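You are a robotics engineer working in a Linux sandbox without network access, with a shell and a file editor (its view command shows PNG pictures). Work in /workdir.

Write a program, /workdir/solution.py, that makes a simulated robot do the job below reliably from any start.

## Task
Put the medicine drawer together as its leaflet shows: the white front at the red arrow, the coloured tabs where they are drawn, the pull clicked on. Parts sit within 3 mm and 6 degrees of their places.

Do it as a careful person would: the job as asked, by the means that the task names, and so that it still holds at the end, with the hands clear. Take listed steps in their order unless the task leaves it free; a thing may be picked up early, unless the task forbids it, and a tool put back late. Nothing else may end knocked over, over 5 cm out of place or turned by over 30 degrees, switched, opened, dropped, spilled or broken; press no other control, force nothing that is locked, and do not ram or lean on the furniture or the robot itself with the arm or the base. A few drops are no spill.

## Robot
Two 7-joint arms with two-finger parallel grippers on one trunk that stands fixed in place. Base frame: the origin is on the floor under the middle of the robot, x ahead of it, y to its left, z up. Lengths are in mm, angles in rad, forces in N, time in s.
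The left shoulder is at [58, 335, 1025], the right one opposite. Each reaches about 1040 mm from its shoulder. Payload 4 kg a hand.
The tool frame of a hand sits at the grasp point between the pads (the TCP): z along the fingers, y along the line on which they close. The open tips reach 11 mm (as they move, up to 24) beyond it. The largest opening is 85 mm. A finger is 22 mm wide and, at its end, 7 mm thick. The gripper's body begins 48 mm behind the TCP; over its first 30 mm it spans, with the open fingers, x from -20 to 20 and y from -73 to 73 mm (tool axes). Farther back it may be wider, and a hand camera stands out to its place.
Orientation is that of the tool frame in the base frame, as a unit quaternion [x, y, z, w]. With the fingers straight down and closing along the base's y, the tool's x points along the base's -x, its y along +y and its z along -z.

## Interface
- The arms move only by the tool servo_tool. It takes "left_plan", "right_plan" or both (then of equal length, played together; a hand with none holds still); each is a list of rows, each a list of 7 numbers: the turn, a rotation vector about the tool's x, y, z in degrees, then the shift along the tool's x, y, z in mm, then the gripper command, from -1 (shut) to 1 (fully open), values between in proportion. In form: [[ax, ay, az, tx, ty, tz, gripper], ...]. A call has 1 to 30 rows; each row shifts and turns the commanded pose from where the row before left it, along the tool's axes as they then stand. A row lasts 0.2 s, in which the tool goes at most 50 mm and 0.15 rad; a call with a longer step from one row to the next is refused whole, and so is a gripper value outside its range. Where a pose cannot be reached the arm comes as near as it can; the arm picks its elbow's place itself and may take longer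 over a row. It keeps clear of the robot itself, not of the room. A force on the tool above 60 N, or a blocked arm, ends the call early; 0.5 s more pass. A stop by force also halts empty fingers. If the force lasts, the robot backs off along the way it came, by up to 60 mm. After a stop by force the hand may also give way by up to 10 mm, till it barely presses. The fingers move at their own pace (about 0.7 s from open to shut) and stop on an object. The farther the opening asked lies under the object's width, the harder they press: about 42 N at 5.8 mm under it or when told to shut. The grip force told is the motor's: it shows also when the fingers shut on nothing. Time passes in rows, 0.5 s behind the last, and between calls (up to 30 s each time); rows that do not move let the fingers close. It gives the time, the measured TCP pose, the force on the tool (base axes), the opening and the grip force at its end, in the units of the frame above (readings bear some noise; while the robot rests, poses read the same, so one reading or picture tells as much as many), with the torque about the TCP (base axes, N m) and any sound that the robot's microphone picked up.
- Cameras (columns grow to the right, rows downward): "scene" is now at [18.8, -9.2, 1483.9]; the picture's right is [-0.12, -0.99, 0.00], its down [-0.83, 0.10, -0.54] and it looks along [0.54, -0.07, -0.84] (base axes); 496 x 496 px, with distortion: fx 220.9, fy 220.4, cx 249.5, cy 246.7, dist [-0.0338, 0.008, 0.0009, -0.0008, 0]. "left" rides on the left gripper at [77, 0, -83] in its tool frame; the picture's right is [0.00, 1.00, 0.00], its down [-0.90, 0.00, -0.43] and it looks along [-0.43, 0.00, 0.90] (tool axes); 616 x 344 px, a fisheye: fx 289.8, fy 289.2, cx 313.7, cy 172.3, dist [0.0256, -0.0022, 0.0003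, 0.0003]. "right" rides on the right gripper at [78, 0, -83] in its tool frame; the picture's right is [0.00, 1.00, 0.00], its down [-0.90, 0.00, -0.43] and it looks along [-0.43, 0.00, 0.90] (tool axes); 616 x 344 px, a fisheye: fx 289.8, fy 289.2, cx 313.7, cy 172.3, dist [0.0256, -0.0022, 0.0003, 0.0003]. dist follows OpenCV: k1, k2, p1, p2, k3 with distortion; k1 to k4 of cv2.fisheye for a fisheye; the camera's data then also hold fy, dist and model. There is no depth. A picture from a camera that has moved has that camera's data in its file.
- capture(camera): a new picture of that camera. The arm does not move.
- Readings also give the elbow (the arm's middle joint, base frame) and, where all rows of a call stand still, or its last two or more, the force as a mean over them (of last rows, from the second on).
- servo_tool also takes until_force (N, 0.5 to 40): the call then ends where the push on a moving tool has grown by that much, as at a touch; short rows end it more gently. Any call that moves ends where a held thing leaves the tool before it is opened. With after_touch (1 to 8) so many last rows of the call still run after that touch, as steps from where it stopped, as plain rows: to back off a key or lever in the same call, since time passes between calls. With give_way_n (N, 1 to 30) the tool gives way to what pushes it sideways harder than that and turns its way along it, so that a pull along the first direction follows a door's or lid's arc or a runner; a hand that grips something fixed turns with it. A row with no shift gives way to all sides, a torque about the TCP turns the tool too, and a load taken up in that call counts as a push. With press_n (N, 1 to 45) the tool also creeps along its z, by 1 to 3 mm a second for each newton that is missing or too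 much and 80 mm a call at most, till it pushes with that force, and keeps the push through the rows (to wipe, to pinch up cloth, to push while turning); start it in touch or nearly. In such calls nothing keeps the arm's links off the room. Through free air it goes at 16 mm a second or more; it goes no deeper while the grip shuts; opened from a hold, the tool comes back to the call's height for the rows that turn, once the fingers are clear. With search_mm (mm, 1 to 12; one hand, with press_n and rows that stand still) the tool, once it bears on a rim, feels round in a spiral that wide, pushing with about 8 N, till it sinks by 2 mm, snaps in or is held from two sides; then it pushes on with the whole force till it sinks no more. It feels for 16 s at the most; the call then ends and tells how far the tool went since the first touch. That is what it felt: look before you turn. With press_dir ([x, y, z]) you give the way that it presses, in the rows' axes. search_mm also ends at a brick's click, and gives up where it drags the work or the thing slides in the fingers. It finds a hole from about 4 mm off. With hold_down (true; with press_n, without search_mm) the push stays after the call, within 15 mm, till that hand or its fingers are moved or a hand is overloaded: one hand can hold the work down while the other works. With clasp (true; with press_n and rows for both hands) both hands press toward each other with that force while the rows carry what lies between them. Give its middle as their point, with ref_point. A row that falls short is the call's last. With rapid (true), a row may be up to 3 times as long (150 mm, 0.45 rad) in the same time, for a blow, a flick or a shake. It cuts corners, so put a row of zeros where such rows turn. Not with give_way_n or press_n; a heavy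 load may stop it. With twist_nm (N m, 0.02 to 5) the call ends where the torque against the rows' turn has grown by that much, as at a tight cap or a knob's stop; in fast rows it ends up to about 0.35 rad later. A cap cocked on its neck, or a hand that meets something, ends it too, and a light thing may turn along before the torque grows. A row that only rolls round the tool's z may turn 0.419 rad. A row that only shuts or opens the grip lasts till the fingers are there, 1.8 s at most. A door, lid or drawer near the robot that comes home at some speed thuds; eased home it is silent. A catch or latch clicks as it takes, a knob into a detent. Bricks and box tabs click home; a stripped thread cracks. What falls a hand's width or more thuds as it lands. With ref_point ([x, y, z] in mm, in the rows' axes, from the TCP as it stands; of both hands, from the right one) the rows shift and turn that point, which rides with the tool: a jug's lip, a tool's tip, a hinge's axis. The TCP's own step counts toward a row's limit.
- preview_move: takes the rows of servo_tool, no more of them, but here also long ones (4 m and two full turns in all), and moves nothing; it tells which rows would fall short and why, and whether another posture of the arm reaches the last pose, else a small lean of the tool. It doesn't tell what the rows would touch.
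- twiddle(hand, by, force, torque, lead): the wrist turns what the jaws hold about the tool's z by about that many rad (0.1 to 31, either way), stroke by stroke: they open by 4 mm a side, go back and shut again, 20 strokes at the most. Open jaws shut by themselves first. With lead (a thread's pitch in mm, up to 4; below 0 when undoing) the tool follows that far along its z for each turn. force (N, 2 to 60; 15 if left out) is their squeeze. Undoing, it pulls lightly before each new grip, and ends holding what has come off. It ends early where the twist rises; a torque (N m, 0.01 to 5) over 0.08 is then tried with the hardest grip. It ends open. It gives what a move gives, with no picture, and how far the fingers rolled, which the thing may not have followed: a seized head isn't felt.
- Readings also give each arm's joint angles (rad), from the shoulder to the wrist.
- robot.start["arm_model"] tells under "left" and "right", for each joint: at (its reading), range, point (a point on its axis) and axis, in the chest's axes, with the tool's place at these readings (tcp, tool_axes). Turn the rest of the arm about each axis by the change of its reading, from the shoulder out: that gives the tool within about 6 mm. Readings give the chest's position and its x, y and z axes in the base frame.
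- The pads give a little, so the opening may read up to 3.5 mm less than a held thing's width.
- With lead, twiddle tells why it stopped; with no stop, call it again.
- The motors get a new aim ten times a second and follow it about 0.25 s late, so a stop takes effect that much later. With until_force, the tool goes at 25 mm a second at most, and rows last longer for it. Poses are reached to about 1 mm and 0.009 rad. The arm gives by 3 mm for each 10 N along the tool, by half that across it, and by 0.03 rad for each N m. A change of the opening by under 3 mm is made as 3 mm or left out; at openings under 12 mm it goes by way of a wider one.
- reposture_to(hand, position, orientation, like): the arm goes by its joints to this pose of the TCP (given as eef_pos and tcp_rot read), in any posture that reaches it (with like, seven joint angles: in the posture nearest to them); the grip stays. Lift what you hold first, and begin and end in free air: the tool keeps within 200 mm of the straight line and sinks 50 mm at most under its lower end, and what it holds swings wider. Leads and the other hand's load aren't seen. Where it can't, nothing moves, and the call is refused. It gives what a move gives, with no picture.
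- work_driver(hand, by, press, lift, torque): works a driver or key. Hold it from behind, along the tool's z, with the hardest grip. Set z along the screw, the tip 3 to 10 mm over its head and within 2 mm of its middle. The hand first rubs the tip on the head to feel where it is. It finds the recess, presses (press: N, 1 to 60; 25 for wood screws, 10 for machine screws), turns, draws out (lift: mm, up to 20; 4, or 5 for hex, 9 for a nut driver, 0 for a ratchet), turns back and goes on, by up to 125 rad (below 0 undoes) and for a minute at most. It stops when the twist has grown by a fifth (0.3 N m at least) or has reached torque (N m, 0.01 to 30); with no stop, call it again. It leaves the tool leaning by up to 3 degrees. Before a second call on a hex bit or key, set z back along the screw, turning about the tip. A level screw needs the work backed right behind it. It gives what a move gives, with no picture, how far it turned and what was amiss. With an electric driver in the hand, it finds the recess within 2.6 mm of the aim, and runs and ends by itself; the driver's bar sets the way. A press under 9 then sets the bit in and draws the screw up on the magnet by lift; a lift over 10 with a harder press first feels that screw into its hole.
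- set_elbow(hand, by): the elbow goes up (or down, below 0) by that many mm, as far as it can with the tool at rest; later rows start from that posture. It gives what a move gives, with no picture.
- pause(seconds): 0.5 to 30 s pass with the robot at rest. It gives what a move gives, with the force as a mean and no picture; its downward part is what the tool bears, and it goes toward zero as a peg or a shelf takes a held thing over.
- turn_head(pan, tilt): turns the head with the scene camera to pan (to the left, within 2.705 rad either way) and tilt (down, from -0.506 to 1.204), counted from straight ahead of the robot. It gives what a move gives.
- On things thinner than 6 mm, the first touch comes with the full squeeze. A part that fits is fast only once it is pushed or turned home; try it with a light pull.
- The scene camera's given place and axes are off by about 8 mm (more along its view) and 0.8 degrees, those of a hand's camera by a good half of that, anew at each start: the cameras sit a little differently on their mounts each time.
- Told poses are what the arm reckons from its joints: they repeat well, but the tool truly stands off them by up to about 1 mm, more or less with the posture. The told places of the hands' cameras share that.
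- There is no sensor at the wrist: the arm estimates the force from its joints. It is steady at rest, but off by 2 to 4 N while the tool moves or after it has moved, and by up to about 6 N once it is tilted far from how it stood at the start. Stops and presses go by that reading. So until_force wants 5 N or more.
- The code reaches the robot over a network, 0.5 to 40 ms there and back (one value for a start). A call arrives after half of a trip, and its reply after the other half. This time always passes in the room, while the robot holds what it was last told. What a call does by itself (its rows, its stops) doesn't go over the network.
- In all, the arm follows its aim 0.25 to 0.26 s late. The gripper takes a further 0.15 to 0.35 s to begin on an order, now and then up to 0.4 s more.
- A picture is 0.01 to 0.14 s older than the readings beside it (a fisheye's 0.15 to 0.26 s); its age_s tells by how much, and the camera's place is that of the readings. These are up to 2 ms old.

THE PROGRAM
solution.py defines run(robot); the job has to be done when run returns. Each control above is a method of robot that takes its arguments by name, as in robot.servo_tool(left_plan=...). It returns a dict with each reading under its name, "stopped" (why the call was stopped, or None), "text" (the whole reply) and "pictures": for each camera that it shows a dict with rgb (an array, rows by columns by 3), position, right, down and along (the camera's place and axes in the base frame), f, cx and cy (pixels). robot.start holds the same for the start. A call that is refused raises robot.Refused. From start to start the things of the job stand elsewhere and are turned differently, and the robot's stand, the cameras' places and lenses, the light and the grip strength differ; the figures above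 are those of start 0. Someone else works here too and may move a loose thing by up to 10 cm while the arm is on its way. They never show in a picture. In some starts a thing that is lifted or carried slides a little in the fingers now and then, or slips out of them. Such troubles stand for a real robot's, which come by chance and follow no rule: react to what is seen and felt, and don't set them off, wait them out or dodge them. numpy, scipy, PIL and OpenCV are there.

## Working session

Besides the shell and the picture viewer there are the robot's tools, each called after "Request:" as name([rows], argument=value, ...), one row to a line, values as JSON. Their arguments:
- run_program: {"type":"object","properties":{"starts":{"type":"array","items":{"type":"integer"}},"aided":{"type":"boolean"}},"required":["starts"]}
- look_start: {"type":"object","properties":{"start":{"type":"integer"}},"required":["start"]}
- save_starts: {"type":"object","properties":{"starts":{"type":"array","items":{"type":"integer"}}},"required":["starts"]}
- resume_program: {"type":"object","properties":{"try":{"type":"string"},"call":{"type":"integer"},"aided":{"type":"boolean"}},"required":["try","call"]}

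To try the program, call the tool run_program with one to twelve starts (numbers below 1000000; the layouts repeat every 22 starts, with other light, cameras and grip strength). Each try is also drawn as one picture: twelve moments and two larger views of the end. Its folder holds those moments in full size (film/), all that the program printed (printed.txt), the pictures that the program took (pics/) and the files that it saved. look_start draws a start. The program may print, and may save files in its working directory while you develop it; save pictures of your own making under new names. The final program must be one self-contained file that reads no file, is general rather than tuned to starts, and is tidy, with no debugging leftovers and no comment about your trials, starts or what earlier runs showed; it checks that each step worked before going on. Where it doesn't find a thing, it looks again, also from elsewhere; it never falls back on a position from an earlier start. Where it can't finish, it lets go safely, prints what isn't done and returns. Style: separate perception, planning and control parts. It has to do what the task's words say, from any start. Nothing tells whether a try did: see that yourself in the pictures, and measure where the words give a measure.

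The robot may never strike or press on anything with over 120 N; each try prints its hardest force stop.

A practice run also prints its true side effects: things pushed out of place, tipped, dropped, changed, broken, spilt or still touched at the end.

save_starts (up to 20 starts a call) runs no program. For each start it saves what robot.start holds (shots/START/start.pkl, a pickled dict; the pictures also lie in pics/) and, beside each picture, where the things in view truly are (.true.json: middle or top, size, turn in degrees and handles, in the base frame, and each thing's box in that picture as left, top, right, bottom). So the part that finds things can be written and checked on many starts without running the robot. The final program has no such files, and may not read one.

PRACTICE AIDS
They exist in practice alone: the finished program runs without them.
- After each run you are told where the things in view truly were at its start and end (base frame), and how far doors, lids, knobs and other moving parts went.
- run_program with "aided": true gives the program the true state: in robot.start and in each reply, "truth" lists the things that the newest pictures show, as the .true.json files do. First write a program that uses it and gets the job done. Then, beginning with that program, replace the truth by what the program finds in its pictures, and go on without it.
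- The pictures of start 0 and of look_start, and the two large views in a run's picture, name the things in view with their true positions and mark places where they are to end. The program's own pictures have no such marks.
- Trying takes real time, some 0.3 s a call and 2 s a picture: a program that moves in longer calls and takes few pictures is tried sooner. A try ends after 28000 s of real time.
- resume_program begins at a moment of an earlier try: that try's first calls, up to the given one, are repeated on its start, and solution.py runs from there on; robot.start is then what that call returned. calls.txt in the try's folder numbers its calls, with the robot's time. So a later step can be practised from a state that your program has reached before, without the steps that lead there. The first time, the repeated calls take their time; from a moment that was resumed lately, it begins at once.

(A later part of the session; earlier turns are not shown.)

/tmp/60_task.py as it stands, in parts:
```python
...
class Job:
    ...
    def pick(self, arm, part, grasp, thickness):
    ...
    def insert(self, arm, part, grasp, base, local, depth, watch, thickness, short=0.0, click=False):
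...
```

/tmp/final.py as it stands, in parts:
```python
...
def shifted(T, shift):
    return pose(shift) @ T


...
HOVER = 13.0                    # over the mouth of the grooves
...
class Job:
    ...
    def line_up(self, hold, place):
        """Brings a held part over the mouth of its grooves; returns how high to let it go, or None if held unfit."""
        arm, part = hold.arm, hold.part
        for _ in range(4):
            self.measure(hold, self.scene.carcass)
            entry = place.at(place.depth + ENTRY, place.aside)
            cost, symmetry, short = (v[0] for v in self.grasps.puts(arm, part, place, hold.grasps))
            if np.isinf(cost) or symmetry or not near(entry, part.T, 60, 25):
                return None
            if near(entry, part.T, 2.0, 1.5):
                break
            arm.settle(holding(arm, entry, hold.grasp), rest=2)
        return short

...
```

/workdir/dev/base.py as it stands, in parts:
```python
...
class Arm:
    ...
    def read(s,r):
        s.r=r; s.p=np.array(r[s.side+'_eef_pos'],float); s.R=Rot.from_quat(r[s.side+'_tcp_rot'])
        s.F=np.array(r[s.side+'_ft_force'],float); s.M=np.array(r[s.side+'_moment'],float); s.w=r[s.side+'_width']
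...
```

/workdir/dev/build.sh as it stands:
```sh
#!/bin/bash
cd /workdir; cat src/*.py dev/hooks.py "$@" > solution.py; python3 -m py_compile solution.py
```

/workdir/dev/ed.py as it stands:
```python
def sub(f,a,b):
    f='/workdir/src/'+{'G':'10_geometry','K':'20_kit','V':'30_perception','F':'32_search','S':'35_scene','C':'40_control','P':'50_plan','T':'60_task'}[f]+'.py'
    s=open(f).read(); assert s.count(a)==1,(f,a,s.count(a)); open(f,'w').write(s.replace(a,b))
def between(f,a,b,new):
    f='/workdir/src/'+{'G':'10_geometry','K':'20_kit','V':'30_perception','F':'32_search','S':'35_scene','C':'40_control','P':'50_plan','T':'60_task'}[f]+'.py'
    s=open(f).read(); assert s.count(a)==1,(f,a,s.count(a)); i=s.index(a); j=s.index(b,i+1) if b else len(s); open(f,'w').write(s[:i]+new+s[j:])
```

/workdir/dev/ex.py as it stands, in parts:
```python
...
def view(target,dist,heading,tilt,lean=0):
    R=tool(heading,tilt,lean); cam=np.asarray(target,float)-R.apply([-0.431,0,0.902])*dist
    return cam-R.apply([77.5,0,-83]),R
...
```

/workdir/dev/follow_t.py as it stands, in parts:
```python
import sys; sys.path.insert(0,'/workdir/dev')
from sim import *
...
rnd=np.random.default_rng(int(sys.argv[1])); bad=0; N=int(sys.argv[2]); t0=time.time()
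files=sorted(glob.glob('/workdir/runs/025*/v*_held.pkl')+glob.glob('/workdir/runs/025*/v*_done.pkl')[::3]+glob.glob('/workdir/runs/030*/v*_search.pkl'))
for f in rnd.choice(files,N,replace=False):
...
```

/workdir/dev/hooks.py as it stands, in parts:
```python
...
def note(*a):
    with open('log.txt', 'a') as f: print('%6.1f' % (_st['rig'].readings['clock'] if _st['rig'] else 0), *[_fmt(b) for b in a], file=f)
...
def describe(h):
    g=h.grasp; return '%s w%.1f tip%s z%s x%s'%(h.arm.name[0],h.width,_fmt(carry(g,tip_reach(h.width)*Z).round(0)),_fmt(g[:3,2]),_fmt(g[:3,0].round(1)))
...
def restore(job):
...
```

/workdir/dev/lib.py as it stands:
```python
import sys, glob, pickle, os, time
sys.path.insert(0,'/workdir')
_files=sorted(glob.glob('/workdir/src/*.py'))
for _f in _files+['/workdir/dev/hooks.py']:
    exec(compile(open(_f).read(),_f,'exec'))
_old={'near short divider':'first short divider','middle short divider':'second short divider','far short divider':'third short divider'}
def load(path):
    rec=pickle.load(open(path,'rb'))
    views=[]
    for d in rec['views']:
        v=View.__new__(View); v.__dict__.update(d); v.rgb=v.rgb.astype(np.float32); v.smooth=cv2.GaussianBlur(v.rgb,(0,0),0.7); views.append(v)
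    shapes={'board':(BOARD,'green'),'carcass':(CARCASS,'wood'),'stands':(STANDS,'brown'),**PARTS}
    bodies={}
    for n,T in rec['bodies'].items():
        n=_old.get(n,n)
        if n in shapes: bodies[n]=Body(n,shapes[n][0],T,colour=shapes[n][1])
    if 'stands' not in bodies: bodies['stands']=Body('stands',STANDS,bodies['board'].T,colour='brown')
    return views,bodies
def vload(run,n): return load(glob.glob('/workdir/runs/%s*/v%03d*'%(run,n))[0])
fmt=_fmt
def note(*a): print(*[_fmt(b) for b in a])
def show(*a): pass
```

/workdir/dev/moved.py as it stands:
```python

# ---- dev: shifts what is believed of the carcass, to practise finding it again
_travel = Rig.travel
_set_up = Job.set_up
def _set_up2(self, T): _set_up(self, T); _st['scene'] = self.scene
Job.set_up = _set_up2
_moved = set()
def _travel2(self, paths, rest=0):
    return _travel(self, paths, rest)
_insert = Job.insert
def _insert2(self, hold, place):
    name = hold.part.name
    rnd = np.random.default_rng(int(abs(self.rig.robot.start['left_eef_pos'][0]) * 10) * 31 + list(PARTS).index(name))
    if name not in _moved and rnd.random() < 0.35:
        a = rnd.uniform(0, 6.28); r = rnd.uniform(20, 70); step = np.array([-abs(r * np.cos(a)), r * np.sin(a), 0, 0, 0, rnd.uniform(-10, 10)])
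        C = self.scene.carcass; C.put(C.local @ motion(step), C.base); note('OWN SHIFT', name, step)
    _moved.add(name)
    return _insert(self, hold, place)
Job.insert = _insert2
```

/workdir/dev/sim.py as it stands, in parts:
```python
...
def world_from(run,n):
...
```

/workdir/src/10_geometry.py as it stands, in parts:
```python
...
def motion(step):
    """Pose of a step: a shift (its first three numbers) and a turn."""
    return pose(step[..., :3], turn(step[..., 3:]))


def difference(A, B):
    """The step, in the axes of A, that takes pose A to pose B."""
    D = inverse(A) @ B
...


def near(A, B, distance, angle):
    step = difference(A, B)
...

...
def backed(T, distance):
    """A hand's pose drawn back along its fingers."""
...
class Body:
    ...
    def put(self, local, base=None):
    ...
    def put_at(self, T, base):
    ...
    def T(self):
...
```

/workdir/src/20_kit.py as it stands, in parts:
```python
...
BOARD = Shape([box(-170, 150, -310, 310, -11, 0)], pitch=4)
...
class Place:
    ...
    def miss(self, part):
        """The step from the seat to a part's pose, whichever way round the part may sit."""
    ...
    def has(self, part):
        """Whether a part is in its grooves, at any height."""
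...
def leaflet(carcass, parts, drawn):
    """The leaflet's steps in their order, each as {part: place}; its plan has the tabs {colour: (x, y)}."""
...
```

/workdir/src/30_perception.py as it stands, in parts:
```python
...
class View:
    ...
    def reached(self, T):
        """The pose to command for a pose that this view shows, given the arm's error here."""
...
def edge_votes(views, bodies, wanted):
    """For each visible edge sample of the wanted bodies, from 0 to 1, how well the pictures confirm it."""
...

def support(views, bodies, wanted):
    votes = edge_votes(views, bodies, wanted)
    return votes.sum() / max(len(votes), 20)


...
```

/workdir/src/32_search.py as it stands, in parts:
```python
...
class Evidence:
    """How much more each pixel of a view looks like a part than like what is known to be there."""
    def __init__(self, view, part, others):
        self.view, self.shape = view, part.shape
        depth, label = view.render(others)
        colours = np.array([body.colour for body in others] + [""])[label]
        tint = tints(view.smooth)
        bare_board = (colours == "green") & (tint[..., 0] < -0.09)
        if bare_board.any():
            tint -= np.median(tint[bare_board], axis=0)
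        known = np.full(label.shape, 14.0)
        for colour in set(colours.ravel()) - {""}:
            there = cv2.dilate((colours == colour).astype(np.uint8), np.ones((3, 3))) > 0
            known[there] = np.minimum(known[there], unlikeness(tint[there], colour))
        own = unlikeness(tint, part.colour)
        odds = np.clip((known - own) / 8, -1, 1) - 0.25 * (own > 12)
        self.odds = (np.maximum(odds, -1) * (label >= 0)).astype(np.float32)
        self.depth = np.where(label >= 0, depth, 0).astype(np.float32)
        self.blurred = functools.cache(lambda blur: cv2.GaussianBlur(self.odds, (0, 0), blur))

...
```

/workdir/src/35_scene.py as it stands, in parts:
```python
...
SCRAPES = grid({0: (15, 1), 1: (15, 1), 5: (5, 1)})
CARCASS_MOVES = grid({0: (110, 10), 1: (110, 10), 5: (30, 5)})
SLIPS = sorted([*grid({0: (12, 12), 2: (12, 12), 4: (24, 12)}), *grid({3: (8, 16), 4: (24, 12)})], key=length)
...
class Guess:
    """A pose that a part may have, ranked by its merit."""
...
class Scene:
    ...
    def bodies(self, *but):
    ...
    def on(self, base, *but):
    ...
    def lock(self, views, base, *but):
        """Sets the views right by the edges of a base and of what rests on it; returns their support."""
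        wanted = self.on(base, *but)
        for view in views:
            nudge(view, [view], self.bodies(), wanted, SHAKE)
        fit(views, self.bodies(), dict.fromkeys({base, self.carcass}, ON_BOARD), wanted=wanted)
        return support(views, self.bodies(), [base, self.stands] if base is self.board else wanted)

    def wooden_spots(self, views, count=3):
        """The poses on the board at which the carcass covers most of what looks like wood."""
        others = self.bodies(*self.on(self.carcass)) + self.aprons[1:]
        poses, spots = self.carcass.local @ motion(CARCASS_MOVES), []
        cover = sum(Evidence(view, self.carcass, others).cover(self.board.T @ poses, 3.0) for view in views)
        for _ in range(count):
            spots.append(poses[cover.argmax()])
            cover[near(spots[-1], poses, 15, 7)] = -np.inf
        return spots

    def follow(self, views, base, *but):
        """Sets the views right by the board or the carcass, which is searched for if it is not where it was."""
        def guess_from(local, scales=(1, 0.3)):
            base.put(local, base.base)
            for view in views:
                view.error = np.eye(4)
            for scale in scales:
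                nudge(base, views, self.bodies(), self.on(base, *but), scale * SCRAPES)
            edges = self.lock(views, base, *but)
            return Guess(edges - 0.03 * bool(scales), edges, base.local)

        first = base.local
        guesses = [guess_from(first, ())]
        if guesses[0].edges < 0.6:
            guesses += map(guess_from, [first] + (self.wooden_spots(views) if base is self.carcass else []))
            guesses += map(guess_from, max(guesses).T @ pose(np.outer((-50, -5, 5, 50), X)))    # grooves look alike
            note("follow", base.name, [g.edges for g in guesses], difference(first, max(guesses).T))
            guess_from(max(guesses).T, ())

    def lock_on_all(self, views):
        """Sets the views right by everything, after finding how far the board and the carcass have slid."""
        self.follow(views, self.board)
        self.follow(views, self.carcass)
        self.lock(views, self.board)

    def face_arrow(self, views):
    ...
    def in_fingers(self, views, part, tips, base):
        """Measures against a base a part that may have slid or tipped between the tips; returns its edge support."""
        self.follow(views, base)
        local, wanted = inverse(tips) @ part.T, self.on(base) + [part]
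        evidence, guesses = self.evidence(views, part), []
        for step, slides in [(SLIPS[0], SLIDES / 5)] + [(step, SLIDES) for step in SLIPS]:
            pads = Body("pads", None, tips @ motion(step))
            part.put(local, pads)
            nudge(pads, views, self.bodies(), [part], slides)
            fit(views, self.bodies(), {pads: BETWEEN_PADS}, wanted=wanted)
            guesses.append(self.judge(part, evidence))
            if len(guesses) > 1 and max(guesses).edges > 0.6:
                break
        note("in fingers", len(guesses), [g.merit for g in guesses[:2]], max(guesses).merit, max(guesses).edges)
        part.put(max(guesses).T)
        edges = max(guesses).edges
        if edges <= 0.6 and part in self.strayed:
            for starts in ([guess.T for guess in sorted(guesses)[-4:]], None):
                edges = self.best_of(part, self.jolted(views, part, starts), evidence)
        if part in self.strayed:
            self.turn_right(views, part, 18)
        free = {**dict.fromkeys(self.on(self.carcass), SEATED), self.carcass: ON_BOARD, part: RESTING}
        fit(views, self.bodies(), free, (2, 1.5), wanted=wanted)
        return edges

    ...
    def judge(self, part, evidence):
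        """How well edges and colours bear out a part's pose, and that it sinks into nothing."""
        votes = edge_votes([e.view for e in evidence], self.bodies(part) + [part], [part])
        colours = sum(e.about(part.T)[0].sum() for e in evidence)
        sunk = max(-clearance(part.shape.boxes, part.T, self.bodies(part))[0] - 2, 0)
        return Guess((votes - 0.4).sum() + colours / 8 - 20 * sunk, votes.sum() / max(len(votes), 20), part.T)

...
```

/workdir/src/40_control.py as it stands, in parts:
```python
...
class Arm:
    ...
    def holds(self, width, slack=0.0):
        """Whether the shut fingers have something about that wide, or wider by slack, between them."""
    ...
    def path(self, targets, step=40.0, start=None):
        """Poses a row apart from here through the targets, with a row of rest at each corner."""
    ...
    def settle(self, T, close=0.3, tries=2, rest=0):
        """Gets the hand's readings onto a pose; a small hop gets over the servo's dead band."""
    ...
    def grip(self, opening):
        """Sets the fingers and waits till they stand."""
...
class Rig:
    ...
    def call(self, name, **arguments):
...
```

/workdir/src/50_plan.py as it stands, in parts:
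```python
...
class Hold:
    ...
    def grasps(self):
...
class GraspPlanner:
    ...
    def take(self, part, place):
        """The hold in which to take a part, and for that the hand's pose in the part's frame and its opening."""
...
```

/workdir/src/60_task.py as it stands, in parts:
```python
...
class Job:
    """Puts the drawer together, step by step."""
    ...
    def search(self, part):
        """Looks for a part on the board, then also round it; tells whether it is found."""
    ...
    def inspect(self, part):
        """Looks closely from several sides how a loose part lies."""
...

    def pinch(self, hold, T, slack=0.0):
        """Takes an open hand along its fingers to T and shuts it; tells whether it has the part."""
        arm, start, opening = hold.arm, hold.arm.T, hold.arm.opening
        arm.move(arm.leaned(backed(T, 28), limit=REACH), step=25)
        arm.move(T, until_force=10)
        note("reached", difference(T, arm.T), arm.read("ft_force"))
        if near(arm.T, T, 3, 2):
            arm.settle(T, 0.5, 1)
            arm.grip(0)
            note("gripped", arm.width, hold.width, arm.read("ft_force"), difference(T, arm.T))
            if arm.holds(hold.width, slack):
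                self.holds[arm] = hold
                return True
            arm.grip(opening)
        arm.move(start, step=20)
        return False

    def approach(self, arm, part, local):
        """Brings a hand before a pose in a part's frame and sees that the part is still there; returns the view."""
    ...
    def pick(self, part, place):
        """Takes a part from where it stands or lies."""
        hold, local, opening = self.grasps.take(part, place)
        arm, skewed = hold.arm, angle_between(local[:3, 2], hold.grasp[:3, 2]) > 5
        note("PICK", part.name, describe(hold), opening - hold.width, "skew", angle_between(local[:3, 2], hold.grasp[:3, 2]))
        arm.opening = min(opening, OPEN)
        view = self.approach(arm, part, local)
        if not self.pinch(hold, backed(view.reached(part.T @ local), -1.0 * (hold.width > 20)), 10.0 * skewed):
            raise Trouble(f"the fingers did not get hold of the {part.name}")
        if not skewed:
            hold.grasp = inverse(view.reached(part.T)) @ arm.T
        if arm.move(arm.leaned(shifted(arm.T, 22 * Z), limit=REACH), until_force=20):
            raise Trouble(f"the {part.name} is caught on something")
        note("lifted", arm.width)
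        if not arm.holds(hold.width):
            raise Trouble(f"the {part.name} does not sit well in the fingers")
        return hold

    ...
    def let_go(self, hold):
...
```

```bash
cd /workdir && python3 - <<'E'
import sys; sys.path.insert(0,'/workdir/dev')
from ed import *
sub('S','''        """Sets the views right by the edges of a base and of what rests on it; returns their support."""''','''        """Sets the views right by the edges of a base and of what rests on it; returns their votes."""''')
sub('S','''        return support(views, self.bodies(), [base, self.stands] if''','''        return edge_votes(views, self.bodies(), [base, self.stands] if''')
sub('S','''            edges = self.lock(views, base, *but)
            return Guess(edges - 0.03 * bool(scales), edges, base.local)
''','''            votes = self.lock(views, base, *but)
            return Guess((votes - 0.45).sum(), share(votes), base.local)
''')
sub('S','''        if guesses[0].edges < 0.6:
''','''        if guesses[0].edges < 0.6:
            guesses[0].merit = max(guesses[0].merit, 0) + 25        # a change needs clear evidence
''')
sub('S','votes.sum() / max(len(votes), 20), part.T)','share(votes), part.T)')
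sub('V','''def support(views, bodies, wanted):
    votes = edge_votes(views, bodies, wanted)
    return votes.sum() / max(len(votes), 20)
''','''def share(votes):
    return votes.sum() / max(len(votes), 20)


def support(views, bodies, wanted):
    return share(edge_votes(views, bodies, wanted))
''')
sub('S','''        self.follow(views, self.board)
        self.follow(views, self.carcass)
        self.lock(views, self.board)
''','''        for base in (self.board, self.carcass, self.board):
            self.follow(views, base)
''')
E
cat > /tmp/b8.py <<'E'
import sys; sys.path.insert(0,'/workdir/dev')
from sim import *
import lib; last=[]; lib.note=lambda *a: last.append(a)
t0=time.time(); N=0
for f in sorted(glob.glob('/workdir/runs/030*/v*_close.pkl'))[::2]:
    run=f.split('/')[-2]; n=int(f.split('/')[-1][1:4]); rig,S,pl,views=world_from(run,n); C=S.carcass; T=C.T; B=S.board.T.copy()
    for k,p in S.parts.items():
        if p not in S.missing and pl[k].has(p) and pl[k].miss(p)[2]<3 and C in pl[k].base.chain: p.put_at(p.T,C)
    last.clear(); S.lock_on_all(views); N+=1
    if last or not near(T,C.T,1,1) or not near(B,S.board.T,1,1): print(run,n,fmt(difference(T,C.T)[[0,1,5]]),fmt(difference(B,S.board.T)[[0,1,5]]),[fmt(l[1:3]) for l in last],flush=True)
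print(N,(time.time()-t0)/N)
E
export OMP_NUM_THREADS=1 OPENBLAS_NUM_THREADS=1; python3 dev/follow_t.py 2 35 > /tmp/f1.txt 2>&1 & python3 /tmp/b8.py > /tmp/f2.txt 2>&1; wait; echo; cat /tmp/f1.txt /tmp/f2.txt | sed 's/\.00//g' | tail -30
```

```text
0 of 35 10.439728123801094
27 1.520844644970364
```

```bash
cd /workdir && python3 - <<'E'
import sys; sys.path.insert(0,'/workdir/dev')
from ed import *
between('S','''    def wooden_spots(''','''    def follow(''','''    def likely_spots(self, views, base, count=3):
        """The poses round its own at which the board or the carcass covers most of what has its colour."""
        others, moves, spots = self.bodies(*self.on(base)) + self.aprons[1:], motion(REMOVALS), []
        cover = sum(Evidence(view, base, others).cover(base.T @ moves, 3.0) for view in views)
        for _ in range(count):
            move = moves[cover.argmax()]
            spots.append(base.local @ move)
            cover[near(move, moves, 15, 7)] = -np.inf
        return spots

''')
sub('S','''[first] + (self.wooden_spots(views) if base is self.carcass else []))''','''[first] + self.likely_spots(views, base))''')
sub('S','CARCASS_MOVES = ','REMOVALS = ')
sub('F','''        bare_board = (colours == "green") & (tint[..., 0] < -0.09)''','''        bare_board = (colours == ("table" if part.shape is BOARD else "green")) & (tint[..., 0] < -0.09)''')
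E
cat > /tmp/b9.py <<'E'
import sys; sys.path.insert(0,'/workdir/dev')
from sim import *
import lib; last=[]; lib.note=lambda *a: last.append(a)
rnd=np.random.default_rng(int(sys.argv[1])); bad=0; N=int(sys.argv[2]); t0=time.time()
files=sorted(glob.glob('/workdir/runs/029*/v*_search.pkl')+glob.glob('/workdir/runs/030*/v*_search.pkl'))
for f in rnd.choice(files,N,replace=False):
    run=f.split('/')[-2]; n=int(f.split('/')[-1][1:4]); rig,S,pl,views=world_from(run,n); C=S.board; T=C.T.copy(); views=views[:4]
    a=rnd.uniform(0,6.28); r=rnd.uniform(5,100); step=np.array([r*np.cos(a),r*np.sin(a),0,0,0,rnd.uniform(-10,10)])
    C.put(C.local@motion(step),C.base); last.clear()
    S.follow(views,C)
    if not near(T,C.T,2,1): bad+=1; print(run,f.split('/')[-1][:-4],fmt(step[[0,1,5]].round()),fmt(difference(T,C.T)[[0,1,5]].round()),fmt(last[0][2]),flush=True)
print(bad,'of',N,(time.time()-t0)/N)
E
export OMP_NUM_THREADS=1 OPENBLAS_NUM_THREADS=1; timeout 550 python3 /tmp/b9.py 0 10 > /tmp/f1.txt 2>&1 & timeout 550 python3 /tmp/b9.py 1 10 > /tmp/f2.txt 2>&1; wait; echo; cat /tmp/f1.txt /tmp/f2.txt | sed 's/\.00//g' | tail -30
```

```text
0 of 10 25.695473527908327
029_start5 v026_search [1 -56 -3] [-1 -57 -4] [0.12 0.30 0.22 0.17 0.18 0.11 0.31 0.30 0.16]
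1 of 10 25.699526572227477
```

```bash
cd /workdir && python3 - <<'E'
import sys; sys.path.insert(0,'/workdir/dev')
from ed import *
sub('T','not near(entry, part.T, 60, 25)','not near(shifted(entry, HOVER * Z), part.T, 25, 25)')
E
python3 dev/final.py /tmp/final.py; dev/build.sh dev/moved.py
```

```text
2298 lines
```

Request:
run_program(starts=[15,16,17,19])

```text
start 15: the program ran to its end; ended at 514 s after 281 calls; force stops 0; side effects: none; picture: runs/032_start15/film.png
truly, at the start (base frame, mm): drawer front middle [560.0, 175.0, 786.0], turned -90.0 degrees; drawer back middle [620.0, 175.0, 776.0], turned 90.0 degrees; long divider middle [680.0, -165.0, 774.0], turned 0.0 degrees; short divider middle [680.0, 175.0, 774.0], turned -90.0 degrees; red index tab middle [680.0, -230.0, 775.0], turned -90.0 degrees; short divider middle [800.0, 175.0, 774.0], turned -90.0 degrees; yellow index tab middle [740.0, -230.0, 775.0], turned -90.0 degrees; short divider middle [740.0, 175.0, 774.0], turned -90.0 degrees; blue index tab middle [800.0, -230.0, 775.0], turned -90.0 degrees; name plate middle [670.0, -298.0, 769.0], turned -90.0 degrees; teal pull middle [580.0, -255.0, 779.0], turned -90.0 degrees; plaster pack middle [565.0, 370.0, 748.0], turned -87.0 degrees; folded green t-shirt middle [661.0, -475.0, 771.0], turned -89.0 degrees; gauze pack middle [640.0, 365.0, 748.0], turned -94.0 degrees; folded green t-shirt middle [660.0, -484.0, 750.0], turned -91.0 degrees; medicine drawer carcass middle [690.0, -30.0, 778.0], turned -90.0 degrees
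truly, at the end (base frame, mm): drawer front middle [592.0, -31.0, 791.0], turned -90.0 degrees; drawer back middle [792.0, -32.0, 781.0], turned 90.0 degrees; long divider middle [692.0, -31.0, 779.0], turned 0.0 degrees; short divider middle [742.0, -31.0, 779.0], turned -90.0 degrees; red index tab middle [642.0, 5.0, 804.0], turned -90.0 degrees; short divider middle [641.0, -31.0, 779.0], turned -90.0 degrees; yellow index tab middle [692.0, -67.0, 804.0], turned -91.0 degrees; short divider middle [692.0, -31.0, 779.0], turned -90.0 degrees; blue index tab middle [742.0, 4.0, 804.0], turned -91.0 degrees; name plate middle [583.0, -31.0, 809.0], turned -90.0 degrees; teal pull middle [581.0, -31.0, 806.0], turned -90.0 degrees; plaster pack middle [565.0, 370.0, 748.0], turned -87.0 degrees; folded green t-shirt middle [661.0, -475.0, 771.0], turned -89.0 degrees; gauze pack middle [640.0, 365.0, 748.0], turned -94.0 degrees; folded green t-shirt middle [660.0, -484.0, 750.0], turned -91.0 degrees; ointment pack middle [715.0, 370.0, 748.0], turned -88.0 degrees
The drawer is put together.

start 16: the program ran to its end; ended at 519 s after 274 calls; force stops 0; side effects: none; picture: runs/032_start16/film.png
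truly, at the start (base frame, mm): drawer front middle [560.0, 225.0, 786.0], turned -90.0 degrees; drawer back middle [620.0, 225.0, 776.0], turned 90.0 degrees; long divider middle [680.0, -115.0, 774.0], turned 0.0 degrees; short divider middle [680.0, 225.0, 774.0], turned -90.0 degrees; red index tab middle [680.0, -180.0, 775.0], turned -90.0 degrees; short divider middle [800.0, 225.0, 774.0], turned -90.0 degrees; yellow index tab middle [740.0, -180.0, 775.0], turned -90.0 degrees; short divider middle [740.0, 225.0, 774.0], turned -90.0 degrees; blue index tab middle [800.0, -180.0, 775.0], turned -90.0 degrees; name plate middle [670.0, -248.0, 769.0], turned -90.0 degrees; teal pull middle [580.0, -205.0, 779.0], turned -90.0 degrees; medicine drawer carcass middle [690.0, 20.0, 778.0], turned -90.0 degrees; drawer parts board middle [680.0, 20.0, 760.0], turned -90.0 degrees; plaster pack middle [565.0, 420.0, 748.0], turned -87.0 degrees
truly, at the end (base frame, mm): drawer front middle [591.0, 18.0, 791.0], turned -90.0 degrees; drawer back middle [791.0, 19.0, 781.0], turned 90.0 degrees; long divider middle [691.0, 19.0, 779.0], turned 0.0 degrees; short divider middle [741.0, 19.0, 779.0], turned -90.0 degrees; red index tab middle [641.0, 54.0, 804.0], turned -89.0 degrees; short divider middle [641.0, 19.0, 779.0], turned -90.0 degrees; yellow index tab middle [691.0, -17.0, 804.0], turned -89.0 degrees; short divider middle [691.0, 19.0, 779.0], turned -90.0 degrees; blue index tab middle [741.0, 56.0, 804.0], turned -89.0 degrees; name plate middle [581.0, 18.0, 809.0], turned -89.0 degrees; teal pull middle [580.0, 18.0, 806.0], turned -89.0 degrees; plaster pack middle [565.0, 420.0, 748.0], turned -87.0 degrees; folded green t-shirt middle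 [661.0, -425.0, 771.0], turned -89.0 degrees; gauze pack middle [640.0, 415.0, 748.0], turned -94.0 degrees; folded green t-shirt middle [660.0, -434.0, 750.0], turned -91.0 degrees; ointment pack middle [715.0, 420.0, 748.0], turned -88.0 degrees
The drawer is put together.

start 17: the program ran to its end; ended at 1331 s after 514 calls; force stops 0; side effects: none; picture: runs/032_start17/film.png
truly, at the start (base frame, mm): drawer front middle [560.0, 125.0, 786.0], turned -90.0 degrees; drawer back middle [620.0, 125.0, 776.0], turned 90.0 degrees; long divider middle [680.0, -215.0, 774.0], turned 0.0 degrees; short divider middle [680.0, 125.0, 774.0], turned -90.0 degrees; red index tab middle [680.0, -280.0, 775.0], turned -90.0 degrees; short divider middle [800.0, 125.0, 774.0], turned -90.0 degrees; yellow index tab middle [740.0, -280.0, 775.0], turned -90.0 degrees; short divider middle [740.0, 125.0, 774.0], turned -90.0 degrees; blue index tab middle [800.0, -280.0, 775.0], turned -90.0 degrees; name plate middle [670.0, -348.0, 769.0], turned -90.0 degrees; teal pull middle [565.0, -284.0, 776.0], turned -121.0 degrees; medicine drawer carcass middle [690.0, -80.0, 778.0], turned -90.0 degrees; drawer parts board middle [680.0, -80.0, 760.0], turned -90.0 degrees; folded green t-shirt middle [661.0, -525.0, 771.0], turned -89.0 degrees; folded green t-shirt middle [660.0, -534.0, 750.0], turned -91.0 degrees; plaster pack middle [565.0, 320.0, 748.0], turned -87.0 degrees
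truly, at the end (base frame, mm): drawer front middle [590.0, -79.0, 791.0], turned -90.0 degrees; drawer back middle [791.0, -80.0, 781.0], turned 90.0 degrees; long divider middle [691.0, -80.0, 779.0], turned 0.0 degrees; short divider middle [740.0, -80.0, 779.0], turned -90.0 degrees; red index tab middle [641.0, -43.0, 804.0], turned -90.0 degrees; short divider middle [641.0, -80.0, 779.0], turned -90.0 degrees; yellow index tab middle [691.0, -116.0, 804.0], turned -90.0 degrees; short divider middle [691.0, -80.0, 779.0], turned -90.0 degrees; blue index tab middle [740.0, -44.0, 804.0], turned -91.0 degrees; name plate middle [581.0, -79.0, 809.0], turned 90.0 degrees; teal pull middle [580.0, -79.0, 806.0], turned -90.0 degrees; plaster pack middle [565.0, 320.0, 748.0], turned -87.0 degrees; folded green t-shirt middle [661.0, -525.0, 771.0], turned -89.0 degrees; gauze pack middle [640.0, 315.0, 748.0], turned -94.0 degrees; folded green t-shirt middle [660.0, -534.0, 750.0], turned -91.0 degrees; ointment pack middle [715.0, 320.0, 748.0], turned -88.0 degrees
Try 1 for the second short divider: the part slipped out of the fingers.
Try 2 for the second short divider: the fingers did not get hold of the second short divider.
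Try 1 for the yellow tab: the part slipped out of the fingers.
Try 1 for the name plate: the part slipped out of the fingers.
Try 2 for the name plate: the fingers did not get hold of the name plate.
Try 3 for the name plate: the part slipped out of the fingers.
Try 4 for the name plate: the fingers did not get hold of the name plate.
Try 5 for the name plate: the fingers did not get hold of the name plate.
The drawer is put together.

start 19: the program ran to its end; ended at 673 s after 310 calls; force stops 0; side effects: none; picture: runs/032_start19/film.png
truly, at the start (base frame, mm): drawer front middle [560.0, 225.0, 786.0], turned -90.0 degrees; drawer back middle [620.0, 225.0, 776.0], turned 90.0 degrees; long divider middle [680.0, -115.0, 774.0], turned 0.0 degrees; short divider middle [680.0, 225.0, 774.0], turned -90.0 degrees; red index tab middle [680.0, -180.0, 775.0], turned -90.0 degrees; short divider middle [800.0, 225.0, 774.0], turned -90.0 degrees; yellow index tab middle [740.0, -180.0, 775.0], turned -90.0 degrees; short divider middle [740.0, 225.0, 774.0], turned -90.0 degrees; blue index tab middle [800.0, -180.0, 775.0], turned -90.0 degrees; name plate middle [670.0, -248.0, 769.0], turned -90.0 degrees; teal pull middle [552.0, -167.0, 771.0], turned -143.0 degrees; medicine drawer carcass middle [690.0, 20.0, 778.0], turned -90.0 degrees; drawer parts board middle [680.0, 20.0, 760.0], turned -90.0 degrees; folded green t-shirt middle [661.0, -425.0, 771.0], turned -89.0 degrees; folded green t-shirt middle [660.0, -434.0, 750.0], turned -91.0 degrees; plaster pack middle [565.0, 420.0, 748.0], turned -87.0 degrees
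truly, at the end (base frame, mm): drawer front middle [591.0, 19.0, 791.0], turned -90.0 degrees; drawer back middle [791.0, 20.0, 781.0], turned 90.0 degrees; long divider middle [691.0, 19.0, 779.0], turned 0.0 degrees; short divider middle [741.0, 20.0, 779.0], turned -90.0 degrees; red index tab middle [641.0, 55.0, 804.0], turned -89.0 degrees; short divider middle [641.0, 19.0, 779.0], turned -90.0 degrees; yellow index tab middle [691.0, -16.0, 804.0], turned -90.0 degrees; short divider middle [691.0, 19.0, 779.0], turned -90.0 degrees; blue index tab middle [741.0, 55.0, 804.0], turned -90.0 degrees; name plate middle [582.0, 19.0, 809.0], turned -89.0 degrees; teal pull middle [581.0, 19.0, 806.0], turned -89.0 degrees; plaster pack middle [565.0, 420.0, 748.0], turned -87.0 degrees; folded green t-shirt middle [661.0, -425.0, 771.0], turned -89.0 degrees; gauze pack middle [640.0, 415.0, 748.0], turned -94.0 degrees; folded green t-shirt middle [660.0, -434.0, 750.0], turned -91.0 degrees; ointment pack middle [715.0, 420.0, 748.0], turned -88.0 degrees
Try 1 for the red tab: the right hand did not get to its place (out of reach).
The drawer is put together.
```

```bash
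cd /workdir; f() { awk -v a=$2 -v b=$3 '$1>a && $1<b' runs/$1/log.txt | grep -v "shows\|best of\|force on the tool changed\|notches\|plans\|checkpoint" | sed 's/\.00//g; s/^ *//; s/\([0-9]\{2,\}\)\.[0-9]*/\1/g' | awk '{ if ($2 ~ /^\[v/) printf " %s", $2; else printf "\n%s", $0 }'| cut -c1-${4:-140}; }; t=$(grep -m1 "PICK name plate" runs/032_start17/log.txt | awk '{print $1-1}'); f 032_start17 $t 2000 | grep -v "in fingers\|miss \|lettering"; echo; grep -B4 -A1 "NOT THERE" runs/032_start19/log.txt | cut -c1-220
```

```text
888 in place [0.43]
888 SEATED pull True [-0.42 0.44 0.26 0.41 0.29 0.20] [v065_done]
888 PICK name plate r w2.0 tip[0 0 30] z[0 -0 -1] x[0 1 -0] 22 skew 0 [v066_pick]
899 reached [-0.68 -0.14 0.12 -0.21 0.15 0.13] [-0.80 -0.40 -0.10]
901 gripped 2.40 2 [-0.90 -0.60 -0.80] [-0.48 0.96 -0.77 -0.13 -0.09 -0.11]
903 lifted 2.40
905     > servo_tool stopped in row 7 (right hand): the held thing left the tool; the commanded pose is now the measured one
905 DROP at [[631 -232 895] [473 306 1009]]
905 TROUBLE the part slipped out of the fingers [v067_search]
915 FIND name plate 805 0.98 0.92 0.82 [-73 -218 2.02 -127 0.58 -127]
945 FIND name plate 287 0.99 0.97 0.05 [-73 -218 1.13 127 -0.04 127]
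945 rest 0.19 [1.08]
945 PICK name plate r w50 tip[-1 0 18] z[-1 0 0] x[-0 0 -1] 22 skew 0 [v069_pick]
965 reached [0.11 -0.11 0.33 0 0.23 0.03] [-1.10 -0.20 0.10]
967 gripped 0 50 [-1.90 0.40 9.50] [2.01 -0.41 -5.57 0.12 0.23 0.03]
971 TROUBLE the fingers did not get hold of the name plate [v070_search]
978 FIND name plate 815 1 0.91 -0.02 [-73 -219 1.51 126 1.67 126]
1010 FIND name plate 283 0.99 0.97 -0.14 [-73 -219 1.06 -127 -1.05 -127]
1010 rest 0.45 [1.07]
1010 PICK name plate r w50 tip[-1 0 10] z[-1 0 0] x[-0 0 -1] 22 skew 0 [v072_pick]
1030 reached [-1.12 0.01 0.96 -0.11 -0.23 0.21] [0.10 0.10 0.40]
1033 gripped 49 50 [0.50 0.70 2.70] [0.47 0.51 -1.04 -0.11 0.34 0.21]
1034 lifted 49
1034 HANDOVER r w50 tip[-1 -1 9] z[-1 -0 -0.01] x[0 -0 -1] l w2.0 tip[0 0 30] z[0 -0 -1] x[0 1 -0] [-40 -190 80]
1040 measure [0.61 0.66] [-1.23 -1.01 -0.46 -0.18 0.41 0.10] base [0.68 0.81] [v073_held]
1070     > servo_tool stopped in row 1 (right hand): the held thing left the tool; the commanded pose is now the measured one
1070 DROP at [[648 -200 902]]
1070 TROUBLE the part slipped out of the fingers [v074_search]
1082 FIND name plate 516 0.97 0.90 -0.25 [-46 -173 2.12 -59 45 85]
1112 FIND name plate 381 0.94 0.97 -0.16 [-46 -173 2.48 -62 47 84]
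1112 rest 20 [0.99]
1112 PICK name plate r w50 tip[-1 0 18] z[-1 0 0] x[0 0 1] 22 skew 0 [v076_pick]
1128 reached [0.22 -0.14 -0.12 -0.29 -0.07 -0.20] [-1 -0.90 0]
1131 gripped 0 50 [-6.30 -4.70 10] [-1.20 -1.83 -6.10 0.22 -0.27 0.30]
1135 TROUBLE the fingers did not get hold of the name plate [v077_search]
1144 FIND name plate 523 0.99 0.90 -0.31 [-53 -176 1.68 -46 -56 -73]
1171 FIND name plate 391 0.86 0.96 0.06 [-57 -142 13 77 85 -52]
1171 rest 19 [0.92]
1171 PICK name plate r w50 tip[-1 0 26] z[-1 0 0] x[0 0 1] 22 skew 0 [v079_pick]
1187 reached [0.48 -0.14 -0.72 -0.18 -0.02 -0.07] [-0.80 -0.30 1.40]
1191     > servo_tool stopped in row 1 (right hand): the held thing left the tool; the commanded pose is now the measured one
1191 gripped 2.40 50 [-1.30 -0.50 0.70] [0.23 -0.27 -4.21 0.63 -0.30 0.15]
1194 TROUBLE the fingers did not get hold of the name plate [v080_search]
1203 FIND name plate 550 1 0.92 0.17 [-82 -148 1.41 62 72 -64]
1231 FIND name plate 383 0.97 0.97 0.10 [-83 -149 1.24 63 72 -63]
1231 rest 0.33 [1.05]
1231 PICK name plate r w50 tip[-1 0 18] z[-1 0 0] x[-0 0 -1] 22 skew 0 [v082_pick]
1247 reached [0.14 -0.19 -0.71 -0.09 0.08 0.17] [-0.30 -0.30 0]
1249 gripped 49 50 [-0.30 0 -0.10] [0.04 -0.20 -1.21 -0.01 0.16 0.17]
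1251 lifted 49
1251 HANDOVER r w50 tip[-1 0 18] z[-1 -0 -0] x[0 -0 -1] l w2.0 tip[0 0 30] z[0 -0 -1] x[0 1 -0] [-40 -190 80]
1256 measure [0.63 0.68] [-1.90 -0.36 -0.45 -0.39 2.07 0.10] base [0.76 0.80] [v083_held]
1287 reached [-0.10 0.38 -0.19 0.16 0.05 0.08] [-1.40 0.30 -1.20]
1289 gripped 2.40 2 [-0.30 -0.60 -0.40] [-0.10 0.73 -0.28 0.05 -0.02 -0.07]
1298 measure [0.66 0.92] [0.31 -0.61 -1.98 -0.15 0.09 0.45] base [0.72 0.72] [v084_held]
1303 measure [0.61 0.74] [-0.33 -0.49 -0.70 -0.10 0.44 -0.01] base [0.75 0.75] [v085_held]
1310 lowered [-0.85 -0.01 4.09 -0.03 0.32 -0.01] [0.60 0.80 0.80]
1313 in place [0.75 0.63]
1313 SEATED name plate True [-0.25 0.03 0.39 -0.02 -0.55 -0.17] [v086_done] [v087_check]
1323 CHECK []

 264.3 lifted 10.80
 264.3 plans [0.76]
 264.3 OWN SHIFT red tab [-44.54 10.15 0.00 0.00 0.00 0.48]
 267.8 short of [-3.97 -1.35 10.01 0.17 -0.20 0.27]
 269.1 NOT THERE [-4.07 -1.70 9.76 0.50 -0.53 0.23] [0.75 0.93 0.54 1.07 -0.73 1.19 1.42] [581.69 153.28 136.21 108.73 87.27 109.24]
 269.1 TROUBLE the right hand did not get to its place (out of reach)
```

```bash
cd /workdir && grep -A1 "TROUBLE" runs/032_start17/log.txt | grep checkpoint | sed -n 4p; cat dev/resume.sh; cat > dev/pinch_x.py <<'E'

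def _run(robot):
    job = Job(robot); restore(job); S = job.scene; part = S.parts['name plate']
    place = leaflet(S.carcass, S.parts, job.drawn)[-1][part]
    job.search(part); job.inspect(part)
    hold, local, opening = job.grasps.take(part, place); arm = hold.arm; w = hold.width
    note(describe(hold))
    def trial(tag, spare, deeper, grip, touch=False, wait=6):
        arm.opening = w + 22
        try: view = job.approach(arm, part, local)
        except Trouble:
            S.missing.add(part); job.search(part); job.inspect(part); view = job.approach(arm, part, local)
        T = view.reached(part.T @ local)
        arm.opening = w + spare
        arm.move(backed(T, 8), step=25)
        if touch:
            arm.move(backed(T, -8), step=1.0, until_force=5)
        else:
            arm.move(backed(T, -deeper), until_force=10); arm.settle(backed(T, -deeper), 0.5, 1)
        a = difference(T, arm.T)[2], arm.read('ft_force')[2]
        arm.grip(grip)
        b = arm.width, difference(T, arm.T)[2], arm.read('ft_force')[2], float(arm.read('grasp_force'))
        arm.move(backed(T, 6), step=5); job.rig.call('pause', seconds=wait); c = arm.width, float(arm.read('grasp_force'))
        arm.move(backed(T, 1), step=5); arm.grip(w + 12); arm.move(backed(T, 30), step=20)
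        note('TRIAL', tag, a, b, c)
    for k in range(3):
        trial('now', 22, 1, 0)
        trial('gentle', 22, 1, w - 3.5)
        trial('near-gentle', 8, 1, w - 3.5)
        trial('touch-gentle', 8, 0, w - 3.5, True)
        trial('touch-hard', 8, 0, 0, True)
        trial('deep2.5', 22, 2.5, 0)
E
c=$(grep -A1 "TROUBLE" runs/032_start17/log.txt | grep checkpoint | sed -n 4p | awk '{print $5}'); echo $c; dev/resume.sh 032_start17 $c dev/pinch_x.py
```

```text
 907.4 checkpoint at call 380
#!/bin/bash
# resume.sh RUN CALL [extra files]
cd /workdir; f=$(ls runs/$1*/state_$2.pkl | head -1)
python3 -c "
import pickle,numpy as np
np.set_printoptions(legacy='1.25',precision=10)
print('from numpy import array\n_STATE =',pickle.load(open('$f','rb')));print('_st[\"calls\"] = $2')" > /tmp/state.py
shift; shift; dev/build.sh /tmp/state.py "$@"
380
```

Request:
resume_program(try="032_start17", call=380)

```text
start 17: the program ran to its end; ended at 1266 s after 202 calls; force stops 2, the hardest at 60 N; side effects: none; picture: runs/033_start17/film.png
truly, at the start (base frame, mm): drawer front middle [560.0, 125.0, 786.0], turned -90.0 degrees; drawer back middle [620.0, 125.0, 776.0], turned 90.0 degrees; long divider middle [680.0, -215.0, 774.0], turned 0.0 degrees; short divider middle [680.0, 125.0, 774.0], turned -90.0 degrees; red index tab middle [680.0, -280.0, 775.0], turned -90.0 degrees; short divider middle [800.0, 125.0, 774.0], turned -90.0 degrees; yellow index tab middle [740.0, -280.0, 775.0], turned -90.0 degrees; short divider middle [740.0, 125.0, 774.0], turned -90.0 degrees; blue index tab middle [800.0, -280.0, 775.0], turned -90.0 degrees; name plate middle [670.0, -348.0, 769.0], turned -90.0 degrees; teal pull middle [565.0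, -284.0, 776.0], turned -121.0 degrees; medicine drawer carcass middle [690.0, -80.0, 778.0], turned -90.0 degrees; drawer parts board middle [680.0, -80.0, 760.0], turned -90.0 degrees; folded green t-shirt middle [661.0, -525.0, 771.0], turned -89.0 degrees; folded green t-shirt middle [660.0, -534.0, 750.0], turned -91.0 degrees; plaster pack middle [565.0, 320.0, 748.0], turned -87.0 degrees
truly, at the end (base frame, mm): drawer front middle [590.0, -79.0, 791.0], turned -90.0 degrees; drawer back middle [791.0, -80.0, 781.0], turned 90.0 degrees; long divider middle [691.0, -80.0, 779.0], turned 0.0 degrees; short divider middle [740.0, -80.0, 779.0], turned -90.0 degrees; red index tab middle [641.0, -43.0, 804.0], turned -90.0 degrees; short divider middle [641.0, -80.0, 779.0], turned -90.0 degrees; yellow index tab middle [691.0, -116.0, 804.0], turned -90.0 degrees; short divider middle [691.0, -80.0, 779.0], turned -90.0 degrees; blue index tab middle [740.0, -44.0, 804.0], turned -91.0 degrees; name plate middle [636.0, -302.0, 752.0], turned -91.0 degrees; teal pull middle [580.0, -79.0, 806.0], turned -90.0 degrees; folded green t-shirt middle [661.0, -525.0, 771.0], turned -89.0 degrees; medicine drawer carcass middle [690.0, -80.0, 778.0], turned -90.0 degrees; folded green t-shirt middle [660.0, -534.0, 750.0], turned -91.0 degrees; drawer parts board middle [680.0, -80.0, 760.0], turned -90.0 degrees; plaster pack middle [565.0, 320.0, 748.0], turned -87.0 degrees
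```

```bash
cd /workdir && grep "TRIAL\|tip\[\|Error\|Trouble" runs/033*/log.txt | cut -c1-140 | sort -s -k3,3
```

```text
1060.1 TRIAL deep2.5 [2.92 0.50] [0.00 -4.88 10.80 26.40] [0.00 26.80]
1163.4 TRIAL deep2.5 [2.77 0.40] [49.90 -0.13 2.10 36.60] [49.90 36.70]
1266.1 TRIAL deep2.5 [2.45 0.90] [1.70 -5.65 4.40 2.70] [0.00 26.60]
 991.5 TRIAL gentle [1.41 0.40] [47.50 -1.99 4.10 1.90] [47.30 0.00]
1095.9 TRIAL gentle [0.96 0.20] [47.30 -2.04 4.20 1.20] [47.30 0.10]
1197.2 TRIAL gentle [1.05 0.30] [49.90 0.05 3.40 16.80] [46.80 0.00]
1007.0 TRIAL near-gentle [0.48 2.20] [46.80 -1.72 4.50 1.30] [46.30 0.10]
1111.2 TRIAL near-gentle [1.43 0.80] [49.90 -0.17 1.90 18.40] [49.90 18.10]
1212.8 TRIAL near-gentle [1.29 0.60] [46.80 -2.11 5.00 1.00] [46.80 0.00]
 975.1 TRIAL now [0.32 -0.80] [0.00 -4.68 7.90 26.90] [0.00 26.90]
1078.8 TRIAL now [1.04 -0.80] [0.00 -4.56 7.80 27.00] [0.00 27.20]
1180.8 TRIAL now [0.93 0.70] [0.00 -5.17 1.00 26.80] [0.00 28.20]
1024.7 TRIAL touch-gentle [1.77 0.40] [49.90 -0.13 2.50 17.40] [49.90 17.00]
1128.9 TRIAL touch-gentle [1.78 0.20] [49.90 -0.02 2.30 17.20] [49.90 17.20]
1230.5 TRIAL touch-gentle [1.77 1.30] [49.90 -0.03 4.00 17.80] [49.90 17.20]
1042.5 TRIAL touch-hard [1.56 -0.40] [49.90 -0.34 3.20 33.10] [49.90 32.70]
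1146.9 TRIAL touch-hard [2.13 -0.20] [49.90 0.43 3.20 34.60] [49.90 34.00]
1248.8 TRIAL touch-hard [2.05 1.20] [49.90 0.15 3.30 36.70] [49.90 36.10]
 942.9 r w50.0 tip[-1.00 0.00 18.00] z[-1.00 0.00 0.00] x[-0.00 0.00 -1.00]
```

```bash
cd /workdir && grep -B0 -A1 "above\|60" runs/033*/log.txt | grep -v "changed by" | cut -c1-170 | head -6; python3 - <<'E'
import sys; sys.path.insert(0,'/workdir/dev')
from ed import *
sub('T','''    def pinch(self, hold, T, slack=0.0):
        """Takes an open hand along its fingers to T and shuts it; tells whether it has the part."""
''','''    def pinch(self, hold, T, slack=0.0, feel=False):
        """Takes an open hand along its fingers to T and shuts it; tells whether it has the part.

        With feel, the tips are first set down on what bears the part, so that they catch thin edges.
        """
''')
sub('T','''            arm.settle(T, 0.5, 1)
''','''            arm.settle(T, 0.5, 1)
            if feel:
                arm.grip(min(opening, hold.width + 8))
                arm.move(backed(T, -4.5), step=1.0, until_force=6)
                note("felt down", difference(T, arm.T))
''')
sub('T','''        if not self.pinch(hold, backed(view.reached(part.T @ local), -1.0 * (hold.width > 20)), 10.0 * skewed):
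''','''        by_thin_edges = hold.width > 20 and part.shape.size[0] < 9
        if not self.pinch(hold, view.reached(part.T @ local), 10.0 * skewed, by_thin_edges):
''')
sub('S','max(guesses).edges > 0.6:','max(guesses).edges > 0.55:')
sub('S','if edges <= 0.6 and part','if edges <= 0.55 and part')
E
grep -h "PICK.*tab.* w[23][0-9]" -A4 runs/029*/log.txt runs/030*/log.txt | grep "PICK\|gripped" | sed 's/\.00//g' | cut -c1-100 | head -12
```

```text
1060.1 TRIAL deep2.5 [2.92 0.50] [0.00 -4.88 10.80 26.40] [0.00 26.80]
1061.4 shows name plate 0.38 0.85
--
1146.9 TRIAL touch-hard [2.13 -0.20] [49.90 0.43 3.20 34.60] [49.90 34.00]
1148.0 shows name plate 1.00 1.00
--
 464.9 PICK yellow tab r w32.0 tip[5 -4 16] z[1 0 0] x[0 -1 0] 22 skew 0
 482.4 gripped 32 32 [2.20 -1.10 1.90] [0.21 -0.35 -1.14 -0.16 -0 -0.18]
 986.8 PICK blue tab r w30.0 tip[-2 0 15] z[0.87 0 0.50] x[-0.50 0 0.90] 22 skew 0
1003.9 gripped 30 30 [-0.10 1.20 2.50] [1.34 -0.39 -2.02 0.37 0.13 -0.28]
 605.2 PICK blue tab r w32.0 tip[-5 -4 16] z[-1 0 0] x[0 1 0] 12 skew 0
 628.0 gripped 32 32 [-1.30 -1.20 0.60] [-0.65 -0.30 -0.48 -0.17 0.15 0.06]
 569.9 PICK blue tab r w30.0 tip[4 0 20] z[-0.71 0 -0.71] x[-0.70 0 0.70] 22 skew 0
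 593.1 gripped 31.80 30 [-0.30 0.70 0.30] [-0.31 0.05 -0.03 -0.20 0.07 0.18]
 699.7 PICK blue tab r w32.0 tip[-3 -3 16] z[0.71 0.71 0] x[-0.70 0.70 0] 7 skew 1.27
 720.1 gripped 31.90 32 [-1.90 -0.90 3.70] [0.10 0.14 -0.71 0.07 0.06 0.24]
 421.6 PICK yellow tab r w30.0 tip[2 0 12] z[0.97 0 0.26] x[-0.30 0 1] 22 skew 0
 441.0 gripped 30 30 [-0.20 0.90 1.90] [0.62 -0.65 -0.20 0.28 0.22 0.23]
```

```bash
cd /workdir && grep -A1 "> servo" runs/033*/log.txt | grep -v "^--" | cut -c1-150 | head -20
```

```text
1013.1     > servo_tool stopped in row 14 (right hand): the force on the tool changed by as much as was asked; the commanded pose now lies on the row'
1024.7 TRIAL touch-gentle [1.77 0.40] [49.90 -0.13 2.50 17.40] [49.90 17.00]
1030.4     > servo_tool stopped in row 13 (right hand): the force on the tool changed by as much as was asked; the commanded pose now lies on the row'
1042.5 TRIAL touch-hard [1.56 -0.40] [49.90 -0.34 3.20 33.10] [49.90 32.70]
1117.1     > servo_tool stopped in row 15 (right hand): the force on the tool changed by as much as was asked; the commanded pose now lies on the row'
1128.9 TRIAL touch-gentle [1.78 0.20] [49.90 -0.02 2.30 17.20] [49.90 17.20]
1134.8     > servo_tool stopped in row 14 (right hand): the force on the tool changed by as much as was asked; the commanded pose now lies on the row'
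1146.9 TRIAL touch-hard [2.13 -0.20] [49.90 0.43 3.20 34.60] [49.90 34.00]
1169.7     > servo_tool stopped in row 1 (right hand): the held thing left the tool; the commanded pose is now the measured one
1170.6     > servo_tool stopped in row 1 (right hand): the held thing left the tool; the commanded pose is now the measured one
1180.8 TRIAL now [0.93 0.70] [0.00 -5.17 1.00 26.80] [0.00 28.20]
1195.0     > servo_tool stopped in row 1 (right hand): the held thing left the tool; the commanded pose is now the measured one
1197.2 TRIAL gentle [1.05 0.30] [49.90 0.05 3.40 16.80] [46.80 0.00]
1218.7     > servo_tool stopped in row 14 (right hand): the force on the tool changed by as much as was asked; the commanded pose now lies on the row'
1230.5 TRIAL touch-gentle [1.77 1.30] [49.90 -0.03 4.00 17.80] [49.90 17.20]
1236.5     > servo_tool stopped in row 14 (right hand): the force on the tool changed by as much as was asked; the commanded pose now lies on the row'
1247.4     > servo_tool stops so far: 1, the hardest at 60 N | stopped in row 1 (right hand): the force on the tool passed its limit at 60 N (the read
1248.8     > servo_tool stops so far: 1, the hardest at 60 N
1248.8 TRIAL touch-hard [2.05 1.20] [49.90 0.15 3.30 36.70] [49.90 36.10]
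1249.9     > servo_tool stops so far: 1, the hardest at 60 N
```

```bash
cd /workdir && python3 - <<'E'
import sys; sys.path.insert(0,'/workdir/dev')
from ed import *
sub('T','''                note("felt down", difference(T, arm.T))
''','''                note("felt down", difference(T, arm.T))
                arm.grip(hold.width + 2)
''')
E
cat > dev/pinch_x.py <<'E'

def _run(robot):
    job = Job(robot); restore(job); S = job.scene; part = S.parts['name plate']
    place = leaflet(S.carcass, S.parts, job.drawn)[-1][part]
    job.search(part); job.inspect(part)
    for k in range(10):
        try:
            hold = job.pick(part, place); arm = hold.arm
            job.rig.call('pause', seconds=25); note('TRIAL', describe(hold), arm.width)
            arm.move(shifted(arm.T, -21 * Z), step=5); job.let_go(hold)
        except Trouble as t:
            note('TRIAL', t); job.holds.clear(); S.missing.add(part); job.search(part); job.inspect(part)
E
dev/resume.sh 032_start17 380 dev/pinch_x.py
```

```text
(no output)
```

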